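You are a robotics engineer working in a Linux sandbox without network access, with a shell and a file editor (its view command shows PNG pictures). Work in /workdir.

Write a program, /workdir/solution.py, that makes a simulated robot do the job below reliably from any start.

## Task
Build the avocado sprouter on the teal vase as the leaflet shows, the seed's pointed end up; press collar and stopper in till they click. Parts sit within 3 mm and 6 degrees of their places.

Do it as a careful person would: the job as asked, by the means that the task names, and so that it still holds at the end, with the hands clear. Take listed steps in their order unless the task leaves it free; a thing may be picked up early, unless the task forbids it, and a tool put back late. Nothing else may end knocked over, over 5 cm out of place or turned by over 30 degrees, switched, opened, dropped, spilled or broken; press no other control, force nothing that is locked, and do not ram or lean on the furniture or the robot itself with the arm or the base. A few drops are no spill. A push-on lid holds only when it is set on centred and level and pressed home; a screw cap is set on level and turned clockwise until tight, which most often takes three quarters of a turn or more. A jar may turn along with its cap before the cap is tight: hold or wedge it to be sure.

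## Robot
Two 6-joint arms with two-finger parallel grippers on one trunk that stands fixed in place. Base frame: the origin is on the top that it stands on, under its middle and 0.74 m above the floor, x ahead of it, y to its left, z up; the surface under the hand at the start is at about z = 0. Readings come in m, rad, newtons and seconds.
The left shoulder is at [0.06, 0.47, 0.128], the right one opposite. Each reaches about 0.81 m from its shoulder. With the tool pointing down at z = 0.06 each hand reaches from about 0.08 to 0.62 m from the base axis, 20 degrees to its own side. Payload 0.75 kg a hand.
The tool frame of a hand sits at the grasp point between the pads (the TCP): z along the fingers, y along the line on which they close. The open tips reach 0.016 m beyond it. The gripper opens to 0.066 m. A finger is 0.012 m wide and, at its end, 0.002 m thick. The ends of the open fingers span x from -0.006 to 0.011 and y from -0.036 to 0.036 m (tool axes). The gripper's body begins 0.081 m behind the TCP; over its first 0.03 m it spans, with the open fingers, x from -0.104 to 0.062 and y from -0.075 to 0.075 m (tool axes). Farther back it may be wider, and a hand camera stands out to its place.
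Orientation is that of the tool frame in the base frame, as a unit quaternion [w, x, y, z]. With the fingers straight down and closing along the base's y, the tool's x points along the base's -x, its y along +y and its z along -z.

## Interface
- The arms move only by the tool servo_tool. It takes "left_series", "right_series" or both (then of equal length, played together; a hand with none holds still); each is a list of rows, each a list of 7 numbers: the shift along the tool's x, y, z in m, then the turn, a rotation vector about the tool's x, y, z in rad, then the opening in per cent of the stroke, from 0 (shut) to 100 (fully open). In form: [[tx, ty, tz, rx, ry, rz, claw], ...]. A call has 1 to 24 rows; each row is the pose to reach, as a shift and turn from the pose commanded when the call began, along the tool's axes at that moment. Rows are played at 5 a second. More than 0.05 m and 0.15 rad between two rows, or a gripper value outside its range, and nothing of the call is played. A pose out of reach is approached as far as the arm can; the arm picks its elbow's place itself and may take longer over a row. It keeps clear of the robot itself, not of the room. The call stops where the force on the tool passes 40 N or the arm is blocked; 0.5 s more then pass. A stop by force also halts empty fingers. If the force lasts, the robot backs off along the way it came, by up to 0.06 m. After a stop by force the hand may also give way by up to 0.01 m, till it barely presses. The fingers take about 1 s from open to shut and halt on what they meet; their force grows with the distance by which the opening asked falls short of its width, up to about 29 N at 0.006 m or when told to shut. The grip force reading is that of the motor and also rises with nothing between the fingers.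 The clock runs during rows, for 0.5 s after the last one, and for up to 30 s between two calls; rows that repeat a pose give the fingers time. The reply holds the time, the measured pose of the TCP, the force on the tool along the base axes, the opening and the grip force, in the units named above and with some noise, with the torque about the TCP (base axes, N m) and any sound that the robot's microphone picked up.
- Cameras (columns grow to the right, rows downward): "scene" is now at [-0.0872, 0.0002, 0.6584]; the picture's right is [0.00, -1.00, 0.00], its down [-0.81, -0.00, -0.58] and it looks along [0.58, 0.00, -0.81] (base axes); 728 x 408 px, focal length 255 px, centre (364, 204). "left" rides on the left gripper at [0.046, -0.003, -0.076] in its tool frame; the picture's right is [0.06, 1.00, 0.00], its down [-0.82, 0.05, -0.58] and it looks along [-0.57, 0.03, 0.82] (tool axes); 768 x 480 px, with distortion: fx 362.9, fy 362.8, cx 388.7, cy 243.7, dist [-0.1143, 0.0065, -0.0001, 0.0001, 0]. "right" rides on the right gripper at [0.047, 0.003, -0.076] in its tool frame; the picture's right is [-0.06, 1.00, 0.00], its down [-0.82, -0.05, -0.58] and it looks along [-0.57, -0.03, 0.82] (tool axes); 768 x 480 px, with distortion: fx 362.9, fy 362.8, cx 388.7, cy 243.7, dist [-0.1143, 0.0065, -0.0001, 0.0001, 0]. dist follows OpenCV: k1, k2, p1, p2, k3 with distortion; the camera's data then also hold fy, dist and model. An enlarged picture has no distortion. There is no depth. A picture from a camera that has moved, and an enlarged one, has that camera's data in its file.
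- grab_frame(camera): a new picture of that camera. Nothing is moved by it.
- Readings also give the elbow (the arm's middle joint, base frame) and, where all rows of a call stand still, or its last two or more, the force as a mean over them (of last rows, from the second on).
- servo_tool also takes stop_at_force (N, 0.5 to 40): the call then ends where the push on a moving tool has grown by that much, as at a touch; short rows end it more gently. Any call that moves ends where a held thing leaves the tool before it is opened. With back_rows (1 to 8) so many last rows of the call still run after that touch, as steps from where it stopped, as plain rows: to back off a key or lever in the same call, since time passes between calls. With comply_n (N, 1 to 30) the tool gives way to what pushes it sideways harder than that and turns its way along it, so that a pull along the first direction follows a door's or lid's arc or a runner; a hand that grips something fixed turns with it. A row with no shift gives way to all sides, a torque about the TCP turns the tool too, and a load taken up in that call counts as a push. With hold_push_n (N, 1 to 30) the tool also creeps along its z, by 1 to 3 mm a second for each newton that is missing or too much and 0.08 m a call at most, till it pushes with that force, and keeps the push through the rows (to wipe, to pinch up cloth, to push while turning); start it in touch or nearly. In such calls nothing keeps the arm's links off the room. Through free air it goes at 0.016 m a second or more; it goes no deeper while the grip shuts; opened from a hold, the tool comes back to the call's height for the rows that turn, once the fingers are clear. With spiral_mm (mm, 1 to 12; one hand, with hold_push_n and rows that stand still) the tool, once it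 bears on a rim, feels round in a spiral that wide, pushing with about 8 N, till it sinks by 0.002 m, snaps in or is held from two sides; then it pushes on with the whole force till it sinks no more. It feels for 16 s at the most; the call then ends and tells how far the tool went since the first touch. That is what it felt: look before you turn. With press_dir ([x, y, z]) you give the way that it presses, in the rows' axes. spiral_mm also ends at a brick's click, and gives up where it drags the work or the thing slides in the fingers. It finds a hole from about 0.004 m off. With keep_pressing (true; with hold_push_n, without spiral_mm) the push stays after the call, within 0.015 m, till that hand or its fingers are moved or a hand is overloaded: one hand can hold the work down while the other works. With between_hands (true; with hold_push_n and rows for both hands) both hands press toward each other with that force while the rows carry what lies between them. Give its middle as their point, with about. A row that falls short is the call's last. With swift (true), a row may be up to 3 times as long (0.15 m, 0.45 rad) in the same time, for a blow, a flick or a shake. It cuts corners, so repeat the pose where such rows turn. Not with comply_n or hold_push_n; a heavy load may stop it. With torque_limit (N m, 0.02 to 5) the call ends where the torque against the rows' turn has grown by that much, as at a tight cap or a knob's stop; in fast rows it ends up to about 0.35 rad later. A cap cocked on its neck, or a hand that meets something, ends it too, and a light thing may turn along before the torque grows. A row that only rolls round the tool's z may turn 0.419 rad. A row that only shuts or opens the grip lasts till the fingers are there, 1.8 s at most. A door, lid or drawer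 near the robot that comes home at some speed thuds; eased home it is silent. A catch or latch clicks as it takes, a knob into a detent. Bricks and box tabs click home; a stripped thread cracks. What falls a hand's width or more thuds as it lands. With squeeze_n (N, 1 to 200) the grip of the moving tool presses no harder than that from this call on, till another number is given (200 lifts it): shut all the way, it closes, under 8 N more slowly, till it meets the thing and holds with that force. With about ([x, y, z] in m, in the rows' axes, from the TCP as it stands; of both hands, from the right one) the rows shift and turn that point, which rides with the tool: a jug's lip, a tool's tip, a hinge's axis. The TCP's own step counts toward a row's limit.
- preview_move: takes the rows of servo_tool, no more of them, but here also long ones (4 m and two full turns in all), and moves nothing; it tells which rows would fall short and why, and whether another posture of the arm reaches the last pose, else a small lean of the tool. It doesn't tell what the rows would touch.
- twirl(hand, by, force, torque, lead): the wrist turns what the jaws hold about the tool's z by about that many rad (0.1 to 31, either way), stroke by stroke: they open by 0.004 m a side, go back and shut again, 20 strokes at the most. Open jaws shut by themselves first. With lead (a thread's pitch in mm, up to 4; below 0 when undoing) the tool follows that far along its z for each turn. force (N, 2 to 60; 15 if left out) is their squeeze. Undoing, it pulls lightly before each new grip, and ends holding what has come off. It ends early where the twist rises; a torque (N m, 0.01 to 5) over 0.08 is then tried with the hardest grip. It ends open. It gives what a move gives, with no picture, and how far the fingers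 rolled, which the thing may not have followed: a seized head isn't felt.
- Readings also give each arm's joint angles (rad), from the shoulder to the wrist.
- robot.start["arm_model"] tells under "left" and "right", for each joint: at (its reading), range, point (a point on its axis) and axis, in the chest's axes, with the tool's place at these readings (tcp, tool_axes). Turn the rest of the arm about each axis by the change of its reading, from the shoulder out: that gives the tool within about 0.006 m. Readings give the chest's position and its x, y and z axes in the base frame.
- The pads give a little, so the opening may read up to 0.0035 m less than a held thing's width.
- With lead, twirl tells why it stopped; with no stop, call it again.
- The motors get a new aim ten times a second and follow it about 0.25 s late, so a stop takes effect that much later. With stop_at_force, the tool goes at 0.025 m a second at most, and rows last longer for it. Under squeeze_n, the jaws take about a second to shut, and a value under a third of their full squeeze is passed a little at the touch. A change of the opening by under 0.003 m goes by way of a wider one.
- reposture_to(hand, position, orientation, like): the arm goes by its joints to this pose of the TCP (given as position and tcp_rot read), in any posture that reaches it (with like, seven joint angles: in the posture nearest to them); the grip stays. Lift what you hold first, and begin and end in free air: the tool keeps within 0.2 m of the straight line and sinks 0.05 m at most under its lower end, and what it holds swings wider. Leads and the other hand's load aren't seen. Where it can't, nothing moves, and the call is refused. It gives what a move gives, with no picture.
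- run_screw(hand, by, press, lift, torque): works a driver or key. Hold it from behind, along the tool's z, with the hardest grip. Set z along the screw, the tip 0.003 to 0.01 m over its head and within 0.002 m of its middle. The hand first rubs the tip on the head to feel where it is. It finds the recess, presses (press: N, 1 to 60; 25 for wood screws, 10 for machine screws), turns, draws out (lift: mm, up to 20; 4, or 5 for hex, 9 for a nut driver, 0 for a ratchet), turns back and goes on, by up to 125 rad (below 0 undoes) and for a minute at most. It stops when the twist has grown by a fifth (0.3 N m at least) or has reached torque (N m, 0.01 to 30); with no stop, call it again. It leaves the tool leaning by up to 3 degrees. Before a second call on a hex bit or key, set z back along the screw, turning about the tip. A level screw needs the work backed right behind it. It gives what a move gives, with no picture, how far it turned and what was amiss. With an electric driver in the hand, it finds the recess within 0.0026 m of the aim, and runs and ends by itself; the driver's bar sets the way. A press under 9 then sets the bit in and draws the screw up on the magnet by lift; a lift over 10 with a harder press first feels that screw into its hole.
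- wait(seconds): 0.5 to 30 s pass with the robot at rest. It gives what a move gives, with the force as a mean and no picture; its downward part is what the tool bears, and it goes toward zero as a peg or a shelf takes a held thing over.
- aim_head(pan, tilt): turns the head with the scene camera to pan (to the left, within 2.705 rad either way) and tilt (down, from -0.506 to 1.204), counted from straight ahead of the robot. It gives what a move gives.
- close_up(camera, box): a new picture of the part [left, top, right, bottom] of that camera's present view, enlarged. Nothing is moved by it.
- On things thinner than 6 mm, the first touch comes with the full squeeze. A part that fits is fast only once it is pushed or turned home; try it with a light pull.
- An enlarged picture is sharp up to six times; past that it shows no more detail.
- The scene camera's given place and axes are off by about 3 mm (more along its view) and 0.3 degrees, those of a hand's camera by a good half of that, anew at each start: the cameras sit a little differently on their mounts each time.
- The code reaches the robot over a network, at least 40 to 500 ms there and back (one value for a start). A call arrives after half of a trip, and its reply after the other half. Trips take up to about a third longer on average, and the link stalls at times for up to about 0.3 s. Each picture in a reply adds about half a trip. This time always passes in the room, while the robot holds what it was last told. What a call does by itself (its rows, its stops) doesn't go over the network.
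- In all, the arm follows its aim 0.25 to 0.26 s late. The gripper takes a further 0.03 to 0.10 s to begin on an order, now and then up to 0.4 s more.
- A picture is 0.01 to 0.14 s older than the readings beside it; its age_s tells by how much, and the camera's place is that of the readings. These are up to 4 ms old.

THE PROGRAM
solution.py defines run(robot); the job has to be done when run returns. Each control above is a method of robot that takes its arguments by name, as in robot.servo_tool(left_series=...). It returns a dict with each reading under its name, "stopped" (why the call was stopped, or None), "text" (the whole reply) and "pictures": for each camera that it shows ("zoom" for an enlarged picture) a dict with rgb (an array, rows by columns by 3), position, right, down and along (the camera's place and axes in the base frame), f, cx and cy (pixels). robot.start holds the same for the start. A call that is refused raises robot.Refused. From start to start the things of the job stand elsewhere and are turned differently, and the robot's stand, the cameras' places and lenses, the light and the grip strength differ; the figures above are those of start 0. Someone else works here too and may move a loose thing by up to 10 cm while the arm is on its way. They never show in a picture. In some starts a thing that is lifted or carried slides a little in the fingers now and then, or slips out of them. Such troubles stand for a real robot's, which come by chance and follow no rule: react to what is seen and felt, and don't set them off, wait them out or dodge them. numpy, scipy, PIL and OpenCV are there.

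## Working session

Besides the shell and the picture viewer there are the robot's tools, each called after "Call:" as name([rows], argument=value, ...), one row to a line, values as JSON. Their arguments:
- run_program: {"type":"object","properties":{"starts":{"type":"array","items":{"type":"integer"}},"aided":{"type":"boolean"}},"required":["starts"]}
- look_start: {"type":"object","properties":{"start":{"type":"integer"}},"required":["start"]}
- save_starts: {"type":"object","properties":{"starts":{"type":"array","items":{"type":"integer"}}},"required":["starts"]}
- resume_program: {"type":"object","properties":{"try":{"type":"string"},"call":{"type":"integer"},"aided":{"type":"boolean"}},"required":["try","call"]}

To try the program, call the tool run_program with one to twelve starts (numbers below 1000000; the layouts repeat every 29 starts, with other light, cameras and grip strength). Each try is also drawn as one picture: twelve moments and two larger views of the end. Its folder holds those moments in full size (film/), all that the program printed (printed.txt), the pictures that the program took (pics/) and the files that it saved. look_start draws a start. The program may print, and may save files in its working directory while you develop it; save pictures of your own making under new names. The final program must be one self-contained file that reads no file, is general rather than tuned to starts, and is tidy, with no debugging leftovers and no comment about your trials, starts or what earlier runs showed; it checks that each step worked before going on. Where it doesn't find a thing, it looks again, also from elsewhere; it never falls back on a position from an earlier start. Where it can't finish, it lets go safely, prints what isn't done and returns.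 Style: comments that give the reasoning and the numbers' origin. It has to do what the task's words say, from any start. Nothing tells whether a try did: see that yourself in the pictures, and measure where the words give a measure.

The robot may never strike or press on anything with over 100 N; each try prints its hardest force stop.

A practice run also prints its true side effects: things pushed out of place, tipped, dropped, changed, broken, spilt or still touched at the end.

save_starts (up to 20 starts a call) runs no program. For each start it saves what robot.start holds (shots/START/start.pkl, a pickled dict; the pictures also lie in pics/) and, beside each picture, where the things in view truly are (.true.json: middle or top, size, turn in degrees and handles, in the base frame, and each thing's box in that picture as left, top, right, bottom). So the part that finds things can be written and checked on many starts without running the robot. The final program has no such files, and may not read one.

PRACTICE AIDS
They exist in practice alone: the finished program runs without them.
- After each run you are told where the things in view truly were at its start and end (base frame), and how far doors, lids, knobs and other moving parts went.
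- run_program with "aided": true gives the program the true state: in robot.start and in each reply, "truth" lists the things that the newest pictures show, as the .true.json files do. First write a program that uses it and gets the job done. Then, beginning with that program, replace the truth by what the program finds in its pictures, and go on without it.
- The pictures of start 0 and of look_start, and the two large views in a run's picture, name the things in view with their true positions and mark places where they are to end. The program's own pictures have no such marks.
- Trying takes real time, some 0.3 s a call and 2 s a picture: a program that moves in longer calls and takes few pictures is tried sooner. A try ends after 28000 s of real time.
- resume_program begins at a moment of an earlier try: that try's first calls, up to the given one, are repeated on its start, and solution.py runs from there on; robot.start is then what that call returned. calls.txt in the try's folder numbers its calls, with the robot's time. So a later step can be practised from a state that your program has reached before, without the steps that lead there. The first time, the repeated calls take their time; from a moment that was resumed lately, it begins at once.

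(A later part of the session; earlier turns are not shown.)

```bash
cd /workdir && cat src/90_job.py dev/tail.py
```

```text
# ------------------------------------------------------------------ the job

# Newtons beyond the arm's friction: a touch, and a press that is twice what a catch needs.
TOUCH, PRESS = 4, 16
# The fits have 0.6 to 0.8 mm of play, which the arm hits only by luck, so a part is stirred
# as it meets the rim. For each peck: how far it is aimed towards the shoulder, since the arm
# yields outwards as it pushes down, and the radius of the stir.
PECKS = np.array([(0.6, 1.1), (1.2, 1.5), (0.2, 1.9)]) * MM
CENTRED = np.array([0.6, 0.6, 1.2]) * MM
# The openings that put both fingertips on a part's top; on the collar they clear the cradle.
SPANS = {COLLAR: 50.5 * MM, DOME: 17.5 * MM, STOPPER: 0.0}
ATTEMPTS = 12  # moves for any one part; righting and handing it over can take four


def seated(body, seat, share=0.76):
    """Whether a part is within this share of the task's 3 mm and 6 degrees; the rest is room
    for the error of measuring."""
    shift, lean = length(body.middle - seat.middle), angle_between(body.axis, UP)
    return shift < share * 3 * MM and lean < share * 6 * DEG


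class Job:
    def __init__(self, robot):
        self.link = Link(robot)
        self.scout = Scout(self.link)
        self.room, self.arms = self.scout.room, self.scout.arms
        self.poise = None  # the arm that has last worked on the vase, and its tool's axes
        self.trying = None  # the hand pose of the step under way

    def carrier(self):
        return next((arm for arm in self.arms if arm.load), None)

    def clicks_due(self):
        return sum(shape in CLICKING for shape in self.room.built)

    def unlatched(self):
        """Whether a part that is in its seat still has to click."""
        return self.link.clicks < self.clicks_due()

    def clicked(self):
        """Whether the catch of the part that is being mounted has already taken."""
        return self.link.clicks > self.clicks_due()

    # ---- measuring with the hand's camera

    def sight_load(self, arm, view):
        """Measure how the held part now sits in the fingers."""
        p, R = arm.pose
        if arm.load.shape is SEED:
            # The pads, left and right in the picture, flatten its 34 mm by 1.4 mm.
            view = view.narrowed(p + R @ PAD, 0.958)
        # It can slide along the pads and swing about the line between them.
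        guess = arm.load.carried(p, R)
        slack = R * [MM, 0.5 * MM, 0.7 * MM], R * [DEG, 1.5 * DEG, DEG]
        swings = np.outer(np.arange(-30, 31, 10) * DEG, R[:, 1])
        body = refit(guess, [view], *slack, swings, plane=R.T[::2])
        # A busy background can mislead that search, so slides straight down are tried singly.
        for drop in np.arange(3 * MM, max(16 * MM, slippage(guess.shape)), 2 * MM):
            if body.score < guess.score - 0.1:
                sunk = Body(guess.shape, guess.p - drop * UP, guess.axis)
                body = max(body, fit(sunk, [view], *slack), key=score_of)
        show(view, [body], "load")  # DEBUG
        log("  load", np.round((body.within(p, R).middle - arm.load.middle) / MM, 1), np.round(np.cross(arm.load.axis, body.within(p, R).axis) / DEG, 1), round(body.score, 2), arm.width, truth(body))  # DEBUG
        if not arm.holding:
            raise Setback(f"the {body.shape.name} slipped out of the fingers")
        if body.score > 0.7 * FOUND:
            arm.load = body.within(p, R)

    def look_past_load(self, arm, target):
        """A picture of the held part and of where it goes, with the part measured and masked."""
        view = arm.look_at(arm.load.carried(*arm.pose), Body(COLLAR, target.p))
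        self.sight_load(arm, view)
        if not target.shape.glass:
            view.open[grown(view.covered(arm.load.carried(*arm.pose).surface()), 2)] = 0
        return view

    def sight_pile(self, member, views):
        """Find the pile, and then within its play this member of it."""
        room = self.room
        pile = refit(room.pile(), views, np.array([2, 2, 1]) * MM, 0.15 * DEG, [0 * UP],
                     room.perched())
        show(views[-1], [pile], "seat")  # DEBUG
        if pile.score < FOUND:
            raise Setback("the vase is no longer where it was")
        room.enter(pile)
        found = fit(room.bodies[member], views, np.array([0.6, 0.6, 0.2]) * MM, 0.15 * DEG, MM,
                    room.near(member, pile.p))
        log("  seat", member.name, np.round(pile.p / MM, 1), round(pile.score, 2), np.round((found.p - room.bodies[member].p) / MM, 1), round(found.score, 2), truth(found))  # DEBUG
        room.enter(found)

    def sight_seat(self, shape, views):
        self.sight_pile(SEATS[shape][0], views)
        return self.room.seat(shape)

    def seed_fallen(self, view):
        """Nothing holds the seed, so it is checked through the glass as the dome goes on."""
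        seed = self.scout.on_pile(SEED, view)
        log("  seed check", np.round((seed.middle - self.room.seat(SEED).middle) / MM, 1), np.round(seed.axis[:2] / DEG, 1), round(seed.score, 2))  # DEBUG
        return seed.score < 0.7 * FOUND or not seated(seed, self.room.seat(SEED), 1.0)

    def inspect(self, arm, R):
        """Look at the next part on the vase, and count it as built if it is in its seat.
        A dome over a fallen seed is lifted off again."""
        room, self.poise = self.room, (arm, R)
        shape = PARTS[len(room.built)]
        view = arm.look_at(room.seat(shape), Body(COLLAR, room.seat(shape).at(-0.01)))
        seat, body = self.sight_seat(shape, [view]), self.scout.on_pile(shape, view)
        show(view, [body], "set")  # DEBUG
        log("  set", np.round((body.middle - seat.middle) / MM, 1), np.round(body.axis[:2] / DEG, 1), round(body.score, 2), truth(body))  # DEBUG
        if body.score < FOUND:
            raise Setback(f"the {shape.name} is not on the vase")
        room.enter(body)
        if shape is DOME and self.seed_fallen(view):
            self.seize(arm, body, R)
            return False
        if shape in CLICKING:
            # Until it is pressed, a part rests on its catch, 1.2 mm high.
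            home = self.clicked() or seated(body, Body(shape, seat.at(1.2 * MM)))
        else:
            home = seated(body, seat)
        if home:
            room.enter(Body(shape, np.r_[body.middle[:2], seat.p[2]]))
            room.built.append(shape)
        else:  # DEBUG
            note("  NOT SEATED", shape.name)  # DEBUG
        return home

    # ---- taking and setting parts

    def pick(self, arm, body, R, wary):
        """Take a loose part, unless a close look shows that it needs another grip or none."""
        shape, scout, room = body.shape, self.scout, self.room
        arm.opening, self.trying = STROKE, (grip_place(body, R), R)
        scout.go(arm, arm.inverse(grip_place(body, R) - R[:, 2] * standoff(shape), R), wary)
        scout.calibration.learn(arm, arm.look())
        perched = body in room.perched()
        if not perched:
            view = arm.look_at(body)
            room.enter(scout.recognise(body, view, 12 * MM))
            show(view, [room.bodies[shape]], "standoff")  # DEBUG
        elif self.inspect(arm, R) or arm.load:
            return
        found = room.bodies[shape]
        log("  standoff", np.round((found.middle - body.middle) / MM, 1), np.round(found.axis, 2), round(found.score, 2), truth(found))  # DEBUG
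        if found.score < FOUND:
            raise Setback(f"the {shape.name} is no longer where it was")
        if angle_between(found.axis, body.axis) > 25 * DEG:
            return
        self.seize(arm, found, R)
        # A part that has slid for most of the lift is too near to falling; it is taken afresh.
        if not perched and length(arm.load.p - held(shape, arm.load.axis).p) > 12 * MM:
            note("  regrip")  # DEBUG
            self.put_back(arm)

    def seize(self, arm, body, R):
        """Grip the part below the hand, with the tool's axes near R, and lift it clear."""
        shape, room = body.shape, self.room
        # The pads close square to the part's axis, however it leans or lies.
        R = swing(R[:, 1], unit(R[:, 1] - body.axis * (body.axis @ R[:, 1]))) @ R
        p = grip_place(body, R)
        near = p - 0.6 * R[:, 2] * standoff(shape)
        arm.opening = jaws_for(shape)
        arm.glide(near, R)
        arm.settle(arm.tip((near, R)), R, 2 * MM)
        arm.glide(p + 1.5 * MM * UP, R, 0.025)
        log("  arrive", np.round((arm.pose[0] - p) / MM, 1))  # DEBUG
        arm.settle(arm.tip((p, R)), R, 0.8 * MM)
        arm.grip(0.0)
        log("  width", arm.width)  # DEBUG
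        if not -6 * MM < arm.width - 2 * shape.radius < 2 * MM:
            arm.grip(jaws_for(shape))
            raise Setback(f"the fingers did not close on the {shape.name}")
        arm.load = room.bodies.pop(shape).within(*arm.pose)
        arm.load.p[1] -= arm.load.middle[1]  # closing centres it
        arm.glide(arm.pose[0] + (lift_over(room, body) + 20 * MM) * UP, R)
        self.sight_load(arm, arm.look_at(arm.load.carried(*arm.pose)))

    @staticmethod
    def aim_for(arm, target, R):
        """The hand's pose, near the axes R, that brings the held part to the target."""
        if angle_between(R @ arm.load.axis, target.axis) > 10 * DEG:
            raise Slid(f"the {target.shape.name} has swung in the fingers")
        R = swing(R @ arm.load.axis, target.axis) @ R
        return target.p - R @ arm.load.p, R

    def lower(self, arm, goal, R, stir=0.0, push=TOUCH, clicks=1):
        """Bring the tip down to goal in short steps that keep it centred, or until it meets
        that push or so many more catches click. Gives the height that is left."""
        clicks += self.link.clicks
        friction, lead, height = arm.force[2], arm.aim - arm.read, np.inf
        for _ in range(20):
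            miss = goal - arm.tip()
            if height + miss[2] > MM:  # still sinking freely
                friction, lead = min(arm.force[2], friction + 2), arm.aim - arm.read
            height = -miss[2]
            log("   lower", np.round(-miss / MM, 1), "tilt", round(arm.tilt(arm.joints, R) / DEG, 1), "push", round(arm.force[2] - max(friction, 2), 1), self.link.clicks)  # DEBUG
            met = arm.force[2] > max(friction, 2) + push
            if height < 0.7 * MM or met or self.link.clicks >= clicks:
                break
            arm.nudge(np.r_[0.5 * miss[:2], -np.clip(height, 1.2 * MM, 3 * MM)], R, stir)
        # Left pressing, the hand would jump down as the fingers open.
        if arm.force[2] > friction + 1.5:
            arm.play([arm.read + lead] * 2)
        return height

    def let_go(self, arm, R):
        shape = arm.load.shape
        self.room.enter(arm.load.carried(*arm.pose))
        arm.load = None
        arm.grip(jaws_for(shape))
        arm.glide(arm.pose[0] - R[:, 2] * standoff(shape), R, 0.03)

    def put_back(self, arm):
        """Set the held part straight down, if it is just over the table."""
        R = arm.pose[1]
        drop = arm.load.carried(*arm.pose).surface()[:, 2].min() - self.room.floor(arm.tip())
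        if drop < 50 * MM:
            self.lower(arm, arm.tip() - drop * UP, R)
            self.let_go(arm, R)

    def set_down(self, arm, target, wary):
        """Put the held part on the table."""
        R = best_setting(self.room, arm, arm.load, target)[1]
        p, R = self.trying = self.aim_for(arm, target, R)
        self.scout.go(arm, arm.inverse(p + UP * (20 * MM + slippage(target.shape)), R), wary)
        self.look_past_load(arm, target)
        p, R = self.aim_for(arm, target, R)
        arm.glide(p + 5 * MM * UP, R, 0.025)
        self.lower(arm, target.p, R)
        self.let_go(arm, R)

    def peck(self, arm, seat, R, inward, stir):
        """One try at bringing the held part into its seat. Tells whether it is in."""
        log("  peck", seat.shape.name, inward, stir)  # DEBUG
        bias = -inward * heading(arm.joints[0])
        if seat.shape is SEED:  # its bowl is wide and does not centre it
            self.lower(arm, seat.at(4 * MM), R)
            before = arm.tip() - seat.p  # DEBUG
            seat = self.sight_seat(SEED, [self.look_past_load(arm, seat)])
            log("  resight", np.round(before / MM, 1), np.round((arm.tip() - seat.p) / MM, 1))  # DEBUG
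            arm.settle(seat.at(2 * MM) + bias, R, CENTRED)
            left = self.lower(arm, seat.p, R)
            return left < 1.5 * MM and length((arm.tip() - seat.p)[:2]) < 1.2 * MM
        mouth = seat.at(plug_depth(seat.shape)) + bias
        arm.settle(mouth + 2 * MM * UP, R, CENTRED)
        # A part that has only met the chamfer stops within 2 mm of the rim.
        left = self.lower(arm, mouth - 4.2 * MM * UP, R, stir)
        if left > 1.2 * MM or self.clicked():
            return self.clicked()
        # Pressed through the grip, a catch is levered open again, so the part stops short of it.
        self.lower(arm, np.r_[arm.tip()[:2], seat.p[2] + 1.5 * MM * (seat.shape in CLICKING)], R)
        return self.clicked() or (arm.tip() - seat.p)[2] < 3.5 * MM

    def mount(self, arm, seat):
        """Put the held part in its seat, and see whether it has stayed there."""
        shape, room = seat.shape, self.room
        p, R = self.trying = self.aim_for(arm, seat, best_setting(room, arm, arm.load, seat)[1])
        rise, depth = lift_over(room, seat), plug_depth(shape)
        # The hand first stands where the camera has the whole rim in view beside the part.
        hover = p + UP * (rise + 15 * MM + slippage(shape))
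        aside = np.clip((seat.at(depth) - hover) @ R[:, 0] - 0.022, -0.035, 0.035)
        postures = arm.inverse(hover + np.outer([aside, aside / 2, 0], R[:, 0] * [1, 1, 0]), R)
        self.scout.go(arm, [*postures[room.admits(arm, postures, 8 * MM)], postures[-1]][0])
        overview = self.look_past_load(arm, seat)
        seat = self.sight_seat(shape, [overview])
        p, R = self.aim_for(arm, seat, R)
        arm.glide(p + UP * (rise + 10 * MM), R)
        arm.settle(seat.at(rise + 10 * MM), R, 2.5 * MM)
        # From this posture the elbow and wrist alone bring the part home, upright.
        entry = arm.flexed(arm.inverse(p, R), UP * (depth + 5 * MM))
        if arm.tilt(entry, R) > MOST_TILT:
            entry = arm.inverse(p + UP * (depth + 5 * MM), R)
        arm.glide(*arm.forward(entry), 0.025)
        for inward, stir in PECKS:
            arm.settle(seat.at(depth + 5 * MM), R, 3 * MM)
            view = self.look_past_load(arm, seat)
            seat = self.sight_seat(shape, [overview, view])
            if fallen := shape is DOME and self.seed_fallen(view):
                break
            R = self.aim_for(arm, seat, R)[1]
            self.args = arm, seat, R, depth  # DEBUG
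            snapshot(self)  # DEBUG
            if self.peck(arm, seat, R, inward, stir):
                self.let_go(arm, R)
                self.inspect(arm, R)
                return
            note("  peck failed", shape.name, np.round((arm.tip() - seat.p) / MM, 1))  # DEBUG
        arm.glide(arm.pose[0] + UP * (rise + 10 * MM), R, 0.025)
        if fallen:
            room.built.pop()
            raise Setback("the seed has fallen over")
        room.shunned.append(self.trying)

    def press(self):
        """Press on the pile with the fingertips until its catches have clicked."""
        room, (arm, R) = self.room, self.poise
        shape = [shape for shape in room.built if shape in SPANS][-1]
        tip = min(FINGER[:2] @ R.T, key=lambda corner: corner[2])
        summit = room.where(room.built[-1]).at(room.built[-1].height)
        self.scout.go(arm, arm.inverse(summit + 18 * MM * UP - tip, R))
        self.sight_pile(shape, [arm.look_at(room.bodies[shape], Body(COLLAR, summit - 0.03 * UP))])
        p = room.bodies[shape].at(shape.height) - tip
        arm.grip(SPANS[shape])
        arm.glide(p + 8 * MM * UP, R, 0.025)
        top = arm.tip((p, R))
        arm.settle(top + 5 * MM * UP, R, 1.5 * CENTRED)
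        self.lower(arm, top - 4 * MM * UP, R, 0.0, PRESS, self.clicks_due() - self.link.clicks)
        arm.glide(summit + 25 * MM * UP - tip, R, 0.025)

    # ---- the order of work

    def advance(self, wary):
        """One move of the next part towards its seat."""
        room, shape, arm = self.room, PARTS[len(self.room.built)], self.carrier()
        if arm is None:
            self.stand_clear()
            if wary:
                self.scout.confirm()
            body = room.where(shape)
            move = plan_move(room, holds_on(room, body), room.seat(shape))
            arm = move.arm
            note(shape.name, arm.side, round(move.cost, 2), "pitch", round(np.arcsin(move.R[2, 0]) / -DEG), np.round(move.target.p, 3))  # DEBUG
            self.pick(arm, body, move.R, wary)
        if arm.load:
            self.deliver(arm, room.seat(shape) if arm.load.shape is shape else None, wary)

    def deliver(self, arm, seat=None, wary=False):
        """Bring the held part to the seat, or to the table if there is none or the hold is bad."""
        target = plan_move(self.room, [Move(0, arm, None, arm.load, None)], seat).target
        if target is seat:
            self.mount(arm, seat)
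        else:
            self.set_down(arm, target, wary)

    def stand_clear(self):
        for arm in self.arms:
            self.scout.park(arm)

    def regroup(self):
        """After a setback: both arms out of the way, and a fresh look at everything."""
        if arm := self.carrier():
            arm.grip(0.0)
            if not arm.holding:
                arm.load = None
        self.stand_clear()
        self.scout.survey()
        self.scout.look_round()

    def complete(self):
        """The last look, with the hands clear."""
        self.stand_clear()
        view = self.scout.zoom_on(self.room.pile())
        self.sight_pile(VASE, [view])
        self.scout.take_stock(view)
        for shape in self.room.built:  # DEBUG
            body = self.scout.on_pile(shape, view)  # DEBUG
            log("final", shape.name, np.round((body.middle - self.room.seat(shape).middle) / MM, 1), np.round(body.axis[:2] / DEG, 1), round(body.score, 2), truth(body))  # DEBUG
        return len(self.room.built) == len(PARTS)

    def build(self):
        """Work until all is done or one step has failed too often; gives the last setback."""
        room, attempts, upset, trouble = self.room, Counter(), False, None
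        while max(attempts.values(), default=0) < ATTEMPTS:
            stage = len(room.built), self.unlatched()
            attempts[stage] += 1
            self.trying = None
            try:
                if not any(arm.calibrated for arm in self.arms):
                    self.scout.begin()
                elif upset:
                    self.regroup()
                upset = False
                snapshot(self)  # DEBUG
                if self.unlatched() and attempts[stage] <= 5 and not self.carrier():
                    note("press")  # DEBUG
                    self.press()
                elif len(room.built) < len(PARTS):
                    self.advance(wary=attempts[stage] < ATTEMPTS - 3)
                elif self.complete():
                    return None
            except Setback as setback:
                note("Setback:", setback)  # DEBUG
                upset, trouble = not isinstance(setback, Slid), setback
                if upset and self.trying:
                    room.shunned.append(self.trying)
        return trouble

    def wind_up(self, trouble):
        """Put down whatever is still held, clear the hands away and tell what is not done."""
        for put_down in (self.deliver, self.deliver, self.put_back):
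            with suppress(Setback):
                if (arm := self.carrier()) and arm.holding:
                    put_down(arm)
                self.stand_clear()
        undone = [f"the {shape.name} is not in its place" for shape in PARTS[len(self.room.built):]]
        if self.unlatched():
            undone.append("a catch has not clicked")
        if trouble:
            undone.append(f"last setback: {trouble}")
        print("Not done: " + "; ".join(undone) if undone else "The sprouter is built.")


def run(robot):
    robot = Spy(robot)  # DEBUG
    job = Job(robot)
    robot.job = job  # DEBUG
    job.wind_up(job.build())


import pickle, time
CALLS=[0]; TRUTH={}; QUIET=[False]; SPY=[None]
TN={'vase':'sprouting vase','collar':'cork collar','cradle':'seed cradle','seed':'avocado seed','dome':'glass dome','stopper':'vent stopper'}
np.set_printoptions(suppress=True,linewidth=200)
def log(*a,**k):
    with open('log.txt','a') as f: print(*a,file=f,**k)
def note(*a):
    print(f'[{CALLS[0]}]',*a); log(f'[{CALLS[0]}]',*a)
def pack(v):
    if not isinstance(v,View): return v
    d={k:x for k,x in v.__dict__.items() if k not in('log','cells')}
    d['rgb']=np.uint8(v.rgb) if v.rgb.dtype==np.uint8 else np.float16(v.rgb); d['open']=np.uint8(v.open); return d
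def keep(*a):
    with open('keep.pkl','ab') as f: pickle.dump([pack(x) for x in a],f)
class Spy:
    def __init__(self,r): SPY[0]=self; self.r=r; self.start=r.start; self.Refused=r.Refused; keep('start',{k:v for k,v in r.start.items()})
    def __getattr__(self,n):
        def f(**k):
            CALLS[0]+=1; out=getattr(self.r,n)(**k)
            if out.get('pictures'): TRUTH.clear()
            for t in out.get('truth',[]) or []: TRUTH[t['name']]=t
            if out.get('heard') or out.get('stopped'): note('   heard',out.get('heard'),'stopped',out.get('stopped'))
            if 'short' in out.get('text',''): note([l for l in out['text'].split('\n') if 'short' in l])
            for l in out.get('text','').split('\n'):
                if not l.startswith(('clock','left_','right_','chest','head','taken','hardest','stops so','stopped in','heard')) and 'joints allow' not in l and 'of its own' not in l and 'short' not in l: note('   TEXT',l)
            if 'right_elbow' in out: log('     q',CALLS[0],out['left_joint angles'],out['right_joint angles'],out['right_elbow'])
            return out
        return f
def truth(b):
    t=TRUTH.get(TN[b.shape.name]); me=f"mine {np.round(b.middle/MM,1)} {angle_between(b.axis,UP)/DEG:.1f}"
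    return '| '+me if t is None else f"| true {t['centre']} tilt {t['tilt']} "+me
def show(v,bodies,tag):
    im=(255*(v.rgb[...,::-1]/255.)**.7).astype(np.uint8).copy()
    im[cv2.Canny(np.uint8(v.open*255),50,100)>0]=(255,0,255)
    for b in bodies:
        for u in v.project(b.edges(v)[0]): cv2.circle(im,tuple(int(x) for x in u*16),18,(0,255,0),-1,cv2.LINE_AA,4)
    cv2.imwrite(f'dbg_{CALLS[0]:03d}_{tag}.jpg',im)
    room=SPY[0].job.room; B=lambda b:('pile' if isinstance(b.shape,Pile) else b.shape.name,b.p,b.axis,b.score)
    d=pack(v); d['rgb']=cv2.imencode('.png',d['rgb'])[1]; d['open']=cv2.imencode('.png',d['open'])[1]
    pickle.dump((d,[B(b) for b in bodies],[B(b) for b in room.bodies.values()],len(room.built),dict(TRUTH)),open(f'dbg_{CALLS[0]:03d}_{tag}.pkl','wb'))
import os
def snapshot(job):
    G={id(v):k for k,v in Job.__init__.__globals__.items() if isinstance(v,Shape) or isinstance(v,type) and v.__module__==Job.__module__}
    class P(pickle.Pickler):
        def persistent_id(s,o):
            if id(o) in G: return ('g',G[id(o)])
            if isinstance(o,Spy): return ('robot',0)
            if isinstance(o,np.ndarray) and o.size>200000:
                n=f'big_{id(o)}.npy'
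                if not os.path.exists(n): np.save(n,o)
                return ('f',n)
    with open(f'state_{CALLS[0]}.pkl','wb') as f: P(f).dump(job)
def restore(robot):
    d,c=open('/workdir/dev/resume.txt').read().split(); CALLS[0]=int(c)
    class U(pickle.Unpickler):
        def persistent_load(s,p): return Job.__init__.__globals__[p[1]] if p[0]=='g' else robot if p[0]=='robot' else np.load(f'/workdir/runs/{d}/{p[1]}')
    job=U(open(f'/workdir/runs/{d}/state_{c}.pkl','rb')).load()
    for a in job.arms: a.play([a.aim])
    return job
```

```bash
cd /workdir && cat src/80_scout.py src/85_plan.py
```

```text
# ------------------------------------------------------------------ looking round

# Reach, height, yaw off the arm's line and pitch for calibration, and the least turn of the
# waist outwards. They set each joint well apart and keep the camera steeply over the grain.
CALIBRATION_POSES = ((0.30, 0.16, 0, -25, -15), (0.26, 0.14, 20, -25, -85),
                     (0.34, 0.19, -60, -20, -85), (0.44, 0.12, 55, -10, -85),
                     (0.52, 0.10, 0, 12, -85))
# Reach and turn of the waist from which a hand sees what the head cannot.
LOOKOUTS = ((0.30, -80), (0.44, -60), (0.44, -35), (0.34, -5))
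# The ways in which a part that has not gone into its seat may lean.
LEANINGS = np.concatenate([heading(np.arange(ways) * 2 * np.pi / ways) * angle * DEG for angle, ways
                           in ((0, 1), (11, 6), (24, 8), (42, 10), (64, 12), (88, 12))])
# Directions spread evenly over the sphere by the golden angle, some 16 degrees apart.
ALL_WAYS = about_z(np.arange(160) * 137.5 * DEG) @ about_y(np.arccos(np.linspace(-1, 1, 160))) @ UP


class Scout:
    """Keeps the room's picture of the table up to date."""

    def __init__(self, link):
        self.link = link
        self.arms = [Arm(link, "left"), Arm(link, "right")]
        self.room = Room(self.arms)
        self.calibration = self.overview = None

    def go(self, arm, goal, wary=False):
        """Move to the true joints goal; a wary arm looks again before it comes down."""
        arm.bend(JOINT_LOW[2] - 0.15)  # only a stop leaves an arm that far out of its range
        across, down, speed = self.room.route(arm, goal)
        if wary:
            arm.follow(across, speed)
            self.confirm(arm)
            arm.follow(down, speed / 2)
        else:
            arm.follow(np.r_[across, down], speed)

    def park(self, arm):
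        if np.abs(arm.joints - PARKED).max() > 0.15:
            self.go(arm, PARKED)

    def zoom(self, points):
        """The head's enlarged picture of these points."""
        pixels = self.overview.project(np.array(points))
        low = np.clip(pixels.min(0), 0, self.overview.size - 20)
        high = np.clip(pixels.max(0), low + 20, self.overview.size)
        return self.calibration.correct(self.link.picture("scene", [*low, *high]))

    def zoom_on(self, *bodies):
        points = np.concatenate([body.surface() for body in bodies])
        margin = self.overview.R @ [0.045, 0.045, 0]
        return self.zoom(np.r_[points - margin, points + margin])

    def confirm(self, arm=None):
        """Make sure that all that the head or this hand can see is still where it was."""
        room = self.room
        things = [room.pile(), *room.loose()]
        view = self.zoom_on(*things)
        cameras = [(view, self.zoom_on)]
        if arm is not None:
            points, radii = room.balls(arm, arm.joints, arm.width, arm.load)
            for point, pixel, radius in zip(points, view.project(points), radii + 15 * MM):
                cv2.circle(view.open, np.int32(np.clip(pixel, -9999, 9999)),
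                           int(radius * view.scale(point)), 0, -1)
            cameras.append((arm.look(), arm.look_at))
        for thing in things:
            others, scores = [other for other in things + room.loads() if other is not thing], []
            for view, enlarge in cameras:
                if max(scores, default=0) < FOUND and thing.share_seen(view, others) > 0.8:
                    scores.append(fit(thing, [view], 2 * MM, DEG, others=others).score)
                    log("  confirm", thing.shape.name, enlarge.__name__, round(scores[-1], 2))  # DEBUG
                    if scores[-1] < FOUND:
                        closer = enlarge(thing)
                        scores.append(refit(thing, [closer], MM, DEG, [0 * UP], others).score)
            if max(scores, default=1) < FOUND:
                for view, enlarge in cameras:  # DEBUG
                    show(view, things, "gone_" + enlarge.__name__)  # DEBUG
                raise Setback(f"the {thing.shape.name} is no longer where it was")

    def recognise(self, guess, view, reach):
        """How a loose part lies near the guess: the way of resting that fits the view best."""
        shape = guess.shape
        others, pixel = self.room.near(shape, guess.middle), view.project(guess.middle)
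        # The seed cannot stand on its point.
        ends = [UP, -UP] if shape in PARTS and shape is not SEED else [UP]
        sides = heading(np.arange(36) * 10 * DEG) if shape in PARTS else []
        if shape is STOPPER:  # it can also rest aslant, on the edges of its plug and its cap
            sides = np.r_[sides, unit(sides + np.tan(38 * DEG) * UP)]
        guesses = slide([resting(shape, view, pixel, self.room, axis) for axis in (*ends, *sides)],
                        view, reach, others)
        guesses[len(ends):] = sorted(guesses[len(ends):], key=score_of)[-4:]
        found = []
        for body in guesses + ([guess] if guess.score else []):
            # A part may stand a few degrees aslant, with its rim on the tray's.
            lean = np.array([3, 3, 0] if abs(body.axis[2]) > 0.7 else [4, 4, 10]) * DEG
            body = fit(body, [view], np.array([2, 2, 0.7]) * MM, lean, others=others)
            found.append(vouched(body, view, others))
        log("   ", shape.name, [round(b.score, 2) for b in found])  # DEBUG
        # Upright is likeliest; and from afar, the seed looks much the same when it lies end on.
        favour = 0.12 if shape is SEED else 0.05
        best = max(found, key=lambda body: body.score + favour * (body.axis[2] > 0.5))
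        if best.score < 0.75 and shape in PARTS:
            # Among so many poses one fits a little better by chance; a true one does much better.
            rival = self.tumbled(shape, view, pixel, reach, others)
            if rival.score > max(best.score, FOUND) + 0.12:
                note("  tumbled", shape.name, round(best.score, 2), round(rival.score, 2), np.round(rival.axis, 2), truth(rival))  # DEBUG
                return rival
        return best

    def tumbled(self, shape, view, pixel, reach, others):
        """How a part lies that may have come to rest on the tray's rim or against another part:
        any way up, and off the ground. Its size in the picture tells how far off."""
        guesses = [resting(shape, view, pixel, self.room, axis, lift)
                   for axis in ALL_WAYS for lift in (0, 10 * MM)]
        guesses = sorted(slide(guesses, view, reach, others), key=score_of)[-10:]
        slack = swing(UP, view.rays(pixel)) * [2 * MM, 2 * MM, 6 * MM]
        for _ in range(2):
            guesses = [fit(body, [view], slack, 8 * DEG, others=others) for body in guesses]
            guesses = sorted(guesses, key=score_of)[-4:]
        log("    any way", [round(b.score, 2) for b in guesses])  # DEBUG
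        return vouched(guesses[-1], view, others)

    def on_pile(self, shape, view):
        """How the part sits at its seat, going by this view."""
        seat = self.room.seat(shape)
        others = self.room.near(shape, seat.p)
        return vouched(refit(seat, [view], 1.5 * MM, 2 * DEG, LEANINGS, others), view, others)

    def take_stock(self, view):
        """Note which parts are on the vase still, and whether the next one is perched there."""
        room = self.room
        while room.built and self.on_pile(room.built[-1], view).score < 0.7 * FOUND:
            del room.bodies[room.built.pop()]
        for shape in filter(room.lacks, PARTS[len(room.built):][:1]):
            body = self.on_pile(shape, view)
            log("  perched?", shape.name, round(body.score, 2))  # DEBUG
            if body.score > 1.4 * FOUND:  # the pile's own edges flatter the score
                room.enter(body)

    def search(self, plan, enlarge):
        """Look in a plan for all that is not found yet; enlarge gives a closer picture."""
        room = self.room
        # Each thing that is found is left out of the search for the fainter ones after it.
        for shape in filter(room.lacks, (VASE, CRADLE, STOPPER, SEED, DOME, COLLAR)):
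            for pixel in spots(plan, shape, room):
                forms = [Pile(room.built), VASE] if shape is VASE and room.built else [shape]
                guess = resting(forms[0], plan, pixel, room)
                view = enlarge(guess)
                body = max((self.recognise(Body(form, guess.p), view, 25 * MM) for form in forms),
                           key=score_of)
                show(view, [body], "find")  # DEBUG
                if body.score > FOUND:
                    log("  found", shape.name, np.round(body.axis, 2), truth(body))  # DEBUG
                    room.enter(body)
                    if shape is VASE:
                        room.enter(room.pile())
                        self.take_stock(view)
                    break

    def survey(self):
        """Find the leaflet, the tray, the vase and the loose parts with the head."""
        room = self.room
        plan = stitch([self.zoom([[x, y, 0] for x in xs for y in ys])
                       for xs in ((-0.09, 0.22), (0.2, 0.75))
                       for ys in ((-0.64, -0.28), (-0.3, 0.12), (0.1, 0.54))])
        # Between the two arms' feet most of what the head sees is table.
        middle = level_grid([0.05, -0.3], (30, 65), 10 * MM).reshape(-1, 3)
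        plan.wood = self.calibration.wood["scene"] = wood_tint(plan, middle)
        room.bodies, room.leaflet = {}, None
        room.leaflet = find_leaflet(plan, open_table(plan, room))
        room.tray = find_tray(plan, open_table(plan, room))
        self.search(plan, self.zoom_on)
        return plan

    def look_round(self):
        """Let the hands look from other sides for whatever the head has not found."""
        room = self.room
        for arm in self.arms[::-1]:
            for reach, waist in LOOKOUTS:
                yaw = np.sign(arm.shoulder[1]) * waist * DEG
                q = arm.inverse(arm.shoulder * [1, 1, 0] + heading(yaw) * reach + 0.2 * UP,
                                hand_axes(yaw, -12 * DEG))
                able = arm.calibrated and not arm.load and room.admits(arm, q, 0.03)
                if able and any(map(room.lacks, (VASE, *PARTS))):
                    arm.opening = STROKE
                    self.go(arm, q)
                    plan = stitch([arm.look()])
                    plan.wood = self.calibration.wood[arm.side]
                    self.search(plan, arm.look_at)
            self.park(arm)

    def over_grain(self, arm, reach, height, yaw, pitch, waist):
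        """The joints for a calibration pose, with the waist turned to where it sees bare wood."""
        bearings = np.sign(arm.shoulder[1]) * np.arange(waist, 11, 5) * DEG
        postures = arm.inverse(arm.shoulder * [1, 1, 0] + heading(bearings) * reach + height * UP,
                               hand_axes(bearings + yaw * DEG, pitch * DEG))
        postures = postures[self.room.admits(arm, postures, 0.04)]
        view, bare, wood = arm.mask_fingers(arm.lens), self.calibration.bare, []
        for view.p, view.R in zip(*arm.camera(arm.read_joints(postures))):
            wood.append(np.sum(view.shows(bare) & (length(bare - view.p) < 1.4 * view.p[2])))
        # The first bearings lead over the middle of the table, where the work is.
        return postures[np.argmax(np.array(wood) >= 0.7 * max(wood))] if wood else None

    def calibrate(self, arm):
        """Show the hand's camera the grain from several postures, if need be again from higher."""
        sighted = arm.sight_fingers()
        for rise, enough in ((0.0, 5), (0.06, 4)):
            for reach, height, *angles in CALIBRATION_POSES:
                q = self.over_grain(arm, reach, height + rise, *angles)
                if q is not None and self.calibration.learnt(arm) < enough:
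                    with suppress(Setback):  # the other postures will do
                        self.go(arm, q)
                        sighted = sighted or arm.sight_fingers()
                        self.calibration.learn(arm, arm.look())
        self.park(arm)

    def begin(self):
        """Raise the arms, find everything and calibrate the hands."""
        self.calibration = Calibration(self.arms)
        for arm in self.arms:
            arm.adopt(0 * ARM_DOUBT)
            arm.bend(JOINT_LOW[2] + 0.3)
            # The hand rises before it swings aside, but the upper arm leans no farther back
            # than upright for that, or its elbow would meet the wall.
            lift = np.clip(arm.joints[1], 0, 0.3)
            arm.follow([arm.joints - [0, lift, 0, 0, 0, 0], PARKED])
        self.link.call("aim_head", pan=0.0, tilt=1.1)
        self.overview = self.link.picture("scene")
        room, plan = self.room, self.survey()
        # The table top ends in the shade, a little short of the right wall.
        table = open_table(plan, room) & (plan.cells[..., 1] > WALL_RIGHT + 0.04)
        self.calibration.chart(plan, table & (room.beyond_tray(plan.cells) > 15 * MM))
        for arm in self.arms:
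            self.calibrate(arm)
        for place in [body.p for body in room.bodies.values()] + \
                [thing[0] for thing in (room.tray, room.leaflet) if thing]:
            place += self.calibration.drift(place)
        for arm in self.arms:
            arm.calibrated = self.calibration.learnt(arm) >= 3
        self.look_round()


# ------------------------------------------------------------------ choosing grips

YAWS = np.arange(24) * np.pi / 12
PITCHES = np.arange(-50, 56, 7.5) * DEG
ROLLS = np.arange(-45, 46, 15) * DEG
BEST_PITCH = 10 * DEG  # the camera sees down on the work, and a little under the held part
PITCH_SCOPE = 19 * DEG  # farther from that, the seat's rim leaves the picture

Move = namedtuple("Move", "cost arm R load target")


def jaws_for(shape):
    return min(STROKE, 2 * shape.radius + 16 * MM)


def held(shape, axis):
    """The part between the pads, with this axis in the tool frame."""
    height = TIP_HEIGHTS[shape] + ((PAD - FINGER[:2]) @ axis).max()
    return Body(shape, PAD - axis * height, axis)


def grip_place(body, R):
    """Where the TCP goes to take the body with the tool's axes R."""
    return body.p - R @ held(body.shape, R.T @ body.axis).p


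def standoff(shape):
    """How far back along the fingers the hand is clear of a part."""
    return max(35 * MM, shape.height - TIP_HEIGHTS[shape] + 12 * MM)


def lift_over(room, target):
    """How high over its target a part's foot is clear of all that it goes into or over."""
    tops = [body.at(body.shape.height)[2] for body in room.bodies.values()
            if body.shape is not target.shape and length((body.p - target.p)[:2]) < 15 * MM]
    return max(tops, default=target.p[2]) - target.p[2]


def strain(room, arm, p, R, shape, away):
    """What each hand pose costs, together with the pose that lies away from it."""
    cost = 0
    for place in (p, p + away):
        q = arm.inverse(place, R)
        # The fingers have to be clear both open and shut, or they might pinch the tray's rim too.
        gaps = np.min([room.ball_gaps(arm, q, opening, skip=[shape])
                       for opening in (jaws_for(shape), 2 * shape.radius)], 0)
        leeway = arm.leeway(q)
        crowding = (np.maximum(1 - gaps / (15 * MM), 0) ** 2).sum(-1) \
            + 30 * np.maximum(1 - room.guard_gap(arm, q) / (20 * MM), 0) ** 2
        cost = cost + np.where((gaps.min(-1) > 0.4 * MM) & (leeway > 0.05),
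                               0.1 * crowding + 0.05 / np.maximum(leeway, 0.05)
                               + 0.2 * q[..., 3] ** 2 + 0.04 * q[..., 5] ** 2, np.inf)
    for place, axes in room.shunned:
        # The trace of the turn between two sets of axes is over 2.8 within 25 degrees.
        cost = cost + 0.7 * (length(p - place) < 15 * MM) * ((R * axes).sum((-1, -2)) > 2.8)
    return cost


def best_setting(room, arm, load, target):
    """Cost and tool axes of the best way to set a held part at the target."""
    R = hand_axes(0.0, 0.0)
    if target.axis[2] > 0.5:
        R, spins = swing(R @ load.axis, target.axis) @ R, about_z(YAWS)
    else:
        level = unit(R @ load.axis * [1, 1, 0])
        R, spins = swing(R @ load.axis, level) @ R, about_z([bearing(target.axis) - bearing(level)])
    lean = abs(np.arctan2(R[0, 2], -R[2, 2]) - BEST_PITCH)
    blind = max(lean - PITCH_SCOPE, 0) * (target.p[2] > VASE.height / 2)
    R = spins @ R
    # A part that sits too deep in the fingers may sink its last 2.5 mm by itself.
    costs = strain(room, arm, target.middle - R @ load.middle + 2.5 * MM * UP, R, load.shape,
                   UP * (lift_over(room, target) + 20 * MM + slippage(load.shape)))
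    return costs.min() + 2 * lean ** 2 + 50 * blind, R[np.argmin(costs)]


def grips(room, arm, body):
    """Cost and tool axes of the best grip for each way that the part can sit in the hand."""
    # The fingers close across the part's axis, and the hand may stand anywhere round that.
    if abs(body.axis[2]) > 0.7:
        yaws, spins = [0.0], swing(np.sign(body.axis[2]) * UP, body.axis) @ about_z(YAWS)
    else:
        yaws, spins = [bearing(body.axis), bearing(-body.axis)], turn(np.outer(ROLLS, body.axis))
    for yaw in yaws:
        for pitch in PITCHES:
            R = spins @ hand_axes(yaw, pitch)
            places = np.array([grip_place(body, axes) for axes in R])
            costs = strain(room, arm, places, R, body.shape, -R[..., 2] * standoff(body.shape))
            if np.isfinite(costs.min()):
                yield costs.min(), R[np.argmin(costs)]


def free_spots(room, shape):
    """A few clear places on the table that both hands reach, the roomiest first."""
    spots = level_grid([0.1, -0.2], (16, 18), 0.02).reshape(-1, 3)
    spots = spots[room.beyond_tray(spots) > shape.radius + 15 * MM]
    # The gripper is some 4 cm wider at the height of the vase than a part is at its foot.
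    space = np.minimum(room.gaps(spots + 0.02 * UP, [shape]),
                       room.gaps(spots + 0.1 * UP, [shape]) - 0.04)
    reach = np.max([length((spots - arm.shoulder)[:, :2]) for arm in room.arms], 0)
    worth = np.where(space > shape.radius + 8 * MM, np.minimum(space, 0.08) - 0.5 * reach, -9)
    for _ in range(4):
        if worth.max() > -9:
            spot = spots[np.argmax(worth)]
            worth[length(spots - spot) < 0.07] = -9
            yield spot


def holds_on(room, body):
    """The ways to take a loose part, as moves that have no target yet."""
    return [Move(cost, arm, R, held(body.shape, R.T @ body.axis), None)
            for arm in room.arms if arm.calibrated for cost, R in grips(room, arm, body)]


def plan_move(room, holds, seat):
    """The best move of a part with one of these holds: to its seat or, where none serves for
    that, to a spot on the table from which one does, righting the part on the way."""

    def best(moves):
        return min(moves, key=lambda move: move.cost, default=Move(np.inf, *[None] * 4))

    def towards(target, choices):
        return best(hold._replace(target=target, cost=hold.cost
                                  + best_setting(room, hold.arm, hold.load, target)[0])
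                    for hold in choices)

    def by_way_of(stop, target, extra):
        move = towards(stop, holds)
        if target and np.isfinite(move.cost):
            extra += towards(target, holds_on(room, stop)).cost
        return move._replace(cost=move.cost + extra)

    moves = [towards(seat, holds)] if seat else []
    log("  direct", round(best(moves).cost, 2))  # DEBUG
    if holds and best(moves).cost > 2.5:  # two easy moves cost about that much together
        shape = holds[0].load.shape
        stands = [Body(shape, spot) for spot in free_spots(room, shape)]
        moves += [by_way_of(stand, seat, 1) for stand in stands]
        # No grip gives half a turn, and few give a quarter. So a part on its head, or one
        # that lies badly, is first laid down such that the next move can stand it up.
        for stand, axis in product(stands, heading(np.arange(6) * np.pi / 3)):
            if best(moves).cost > 12:
                side = Body(shape, stand.at(shape.radius) - axis * shape.height / 2, axis)
                moves.append(by_way_of(side, stand, 5))
    if not np.isfinite(best(moves).cost):
        raise Setback("no hold serves for the next part where it is")
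    return best(moves)
```

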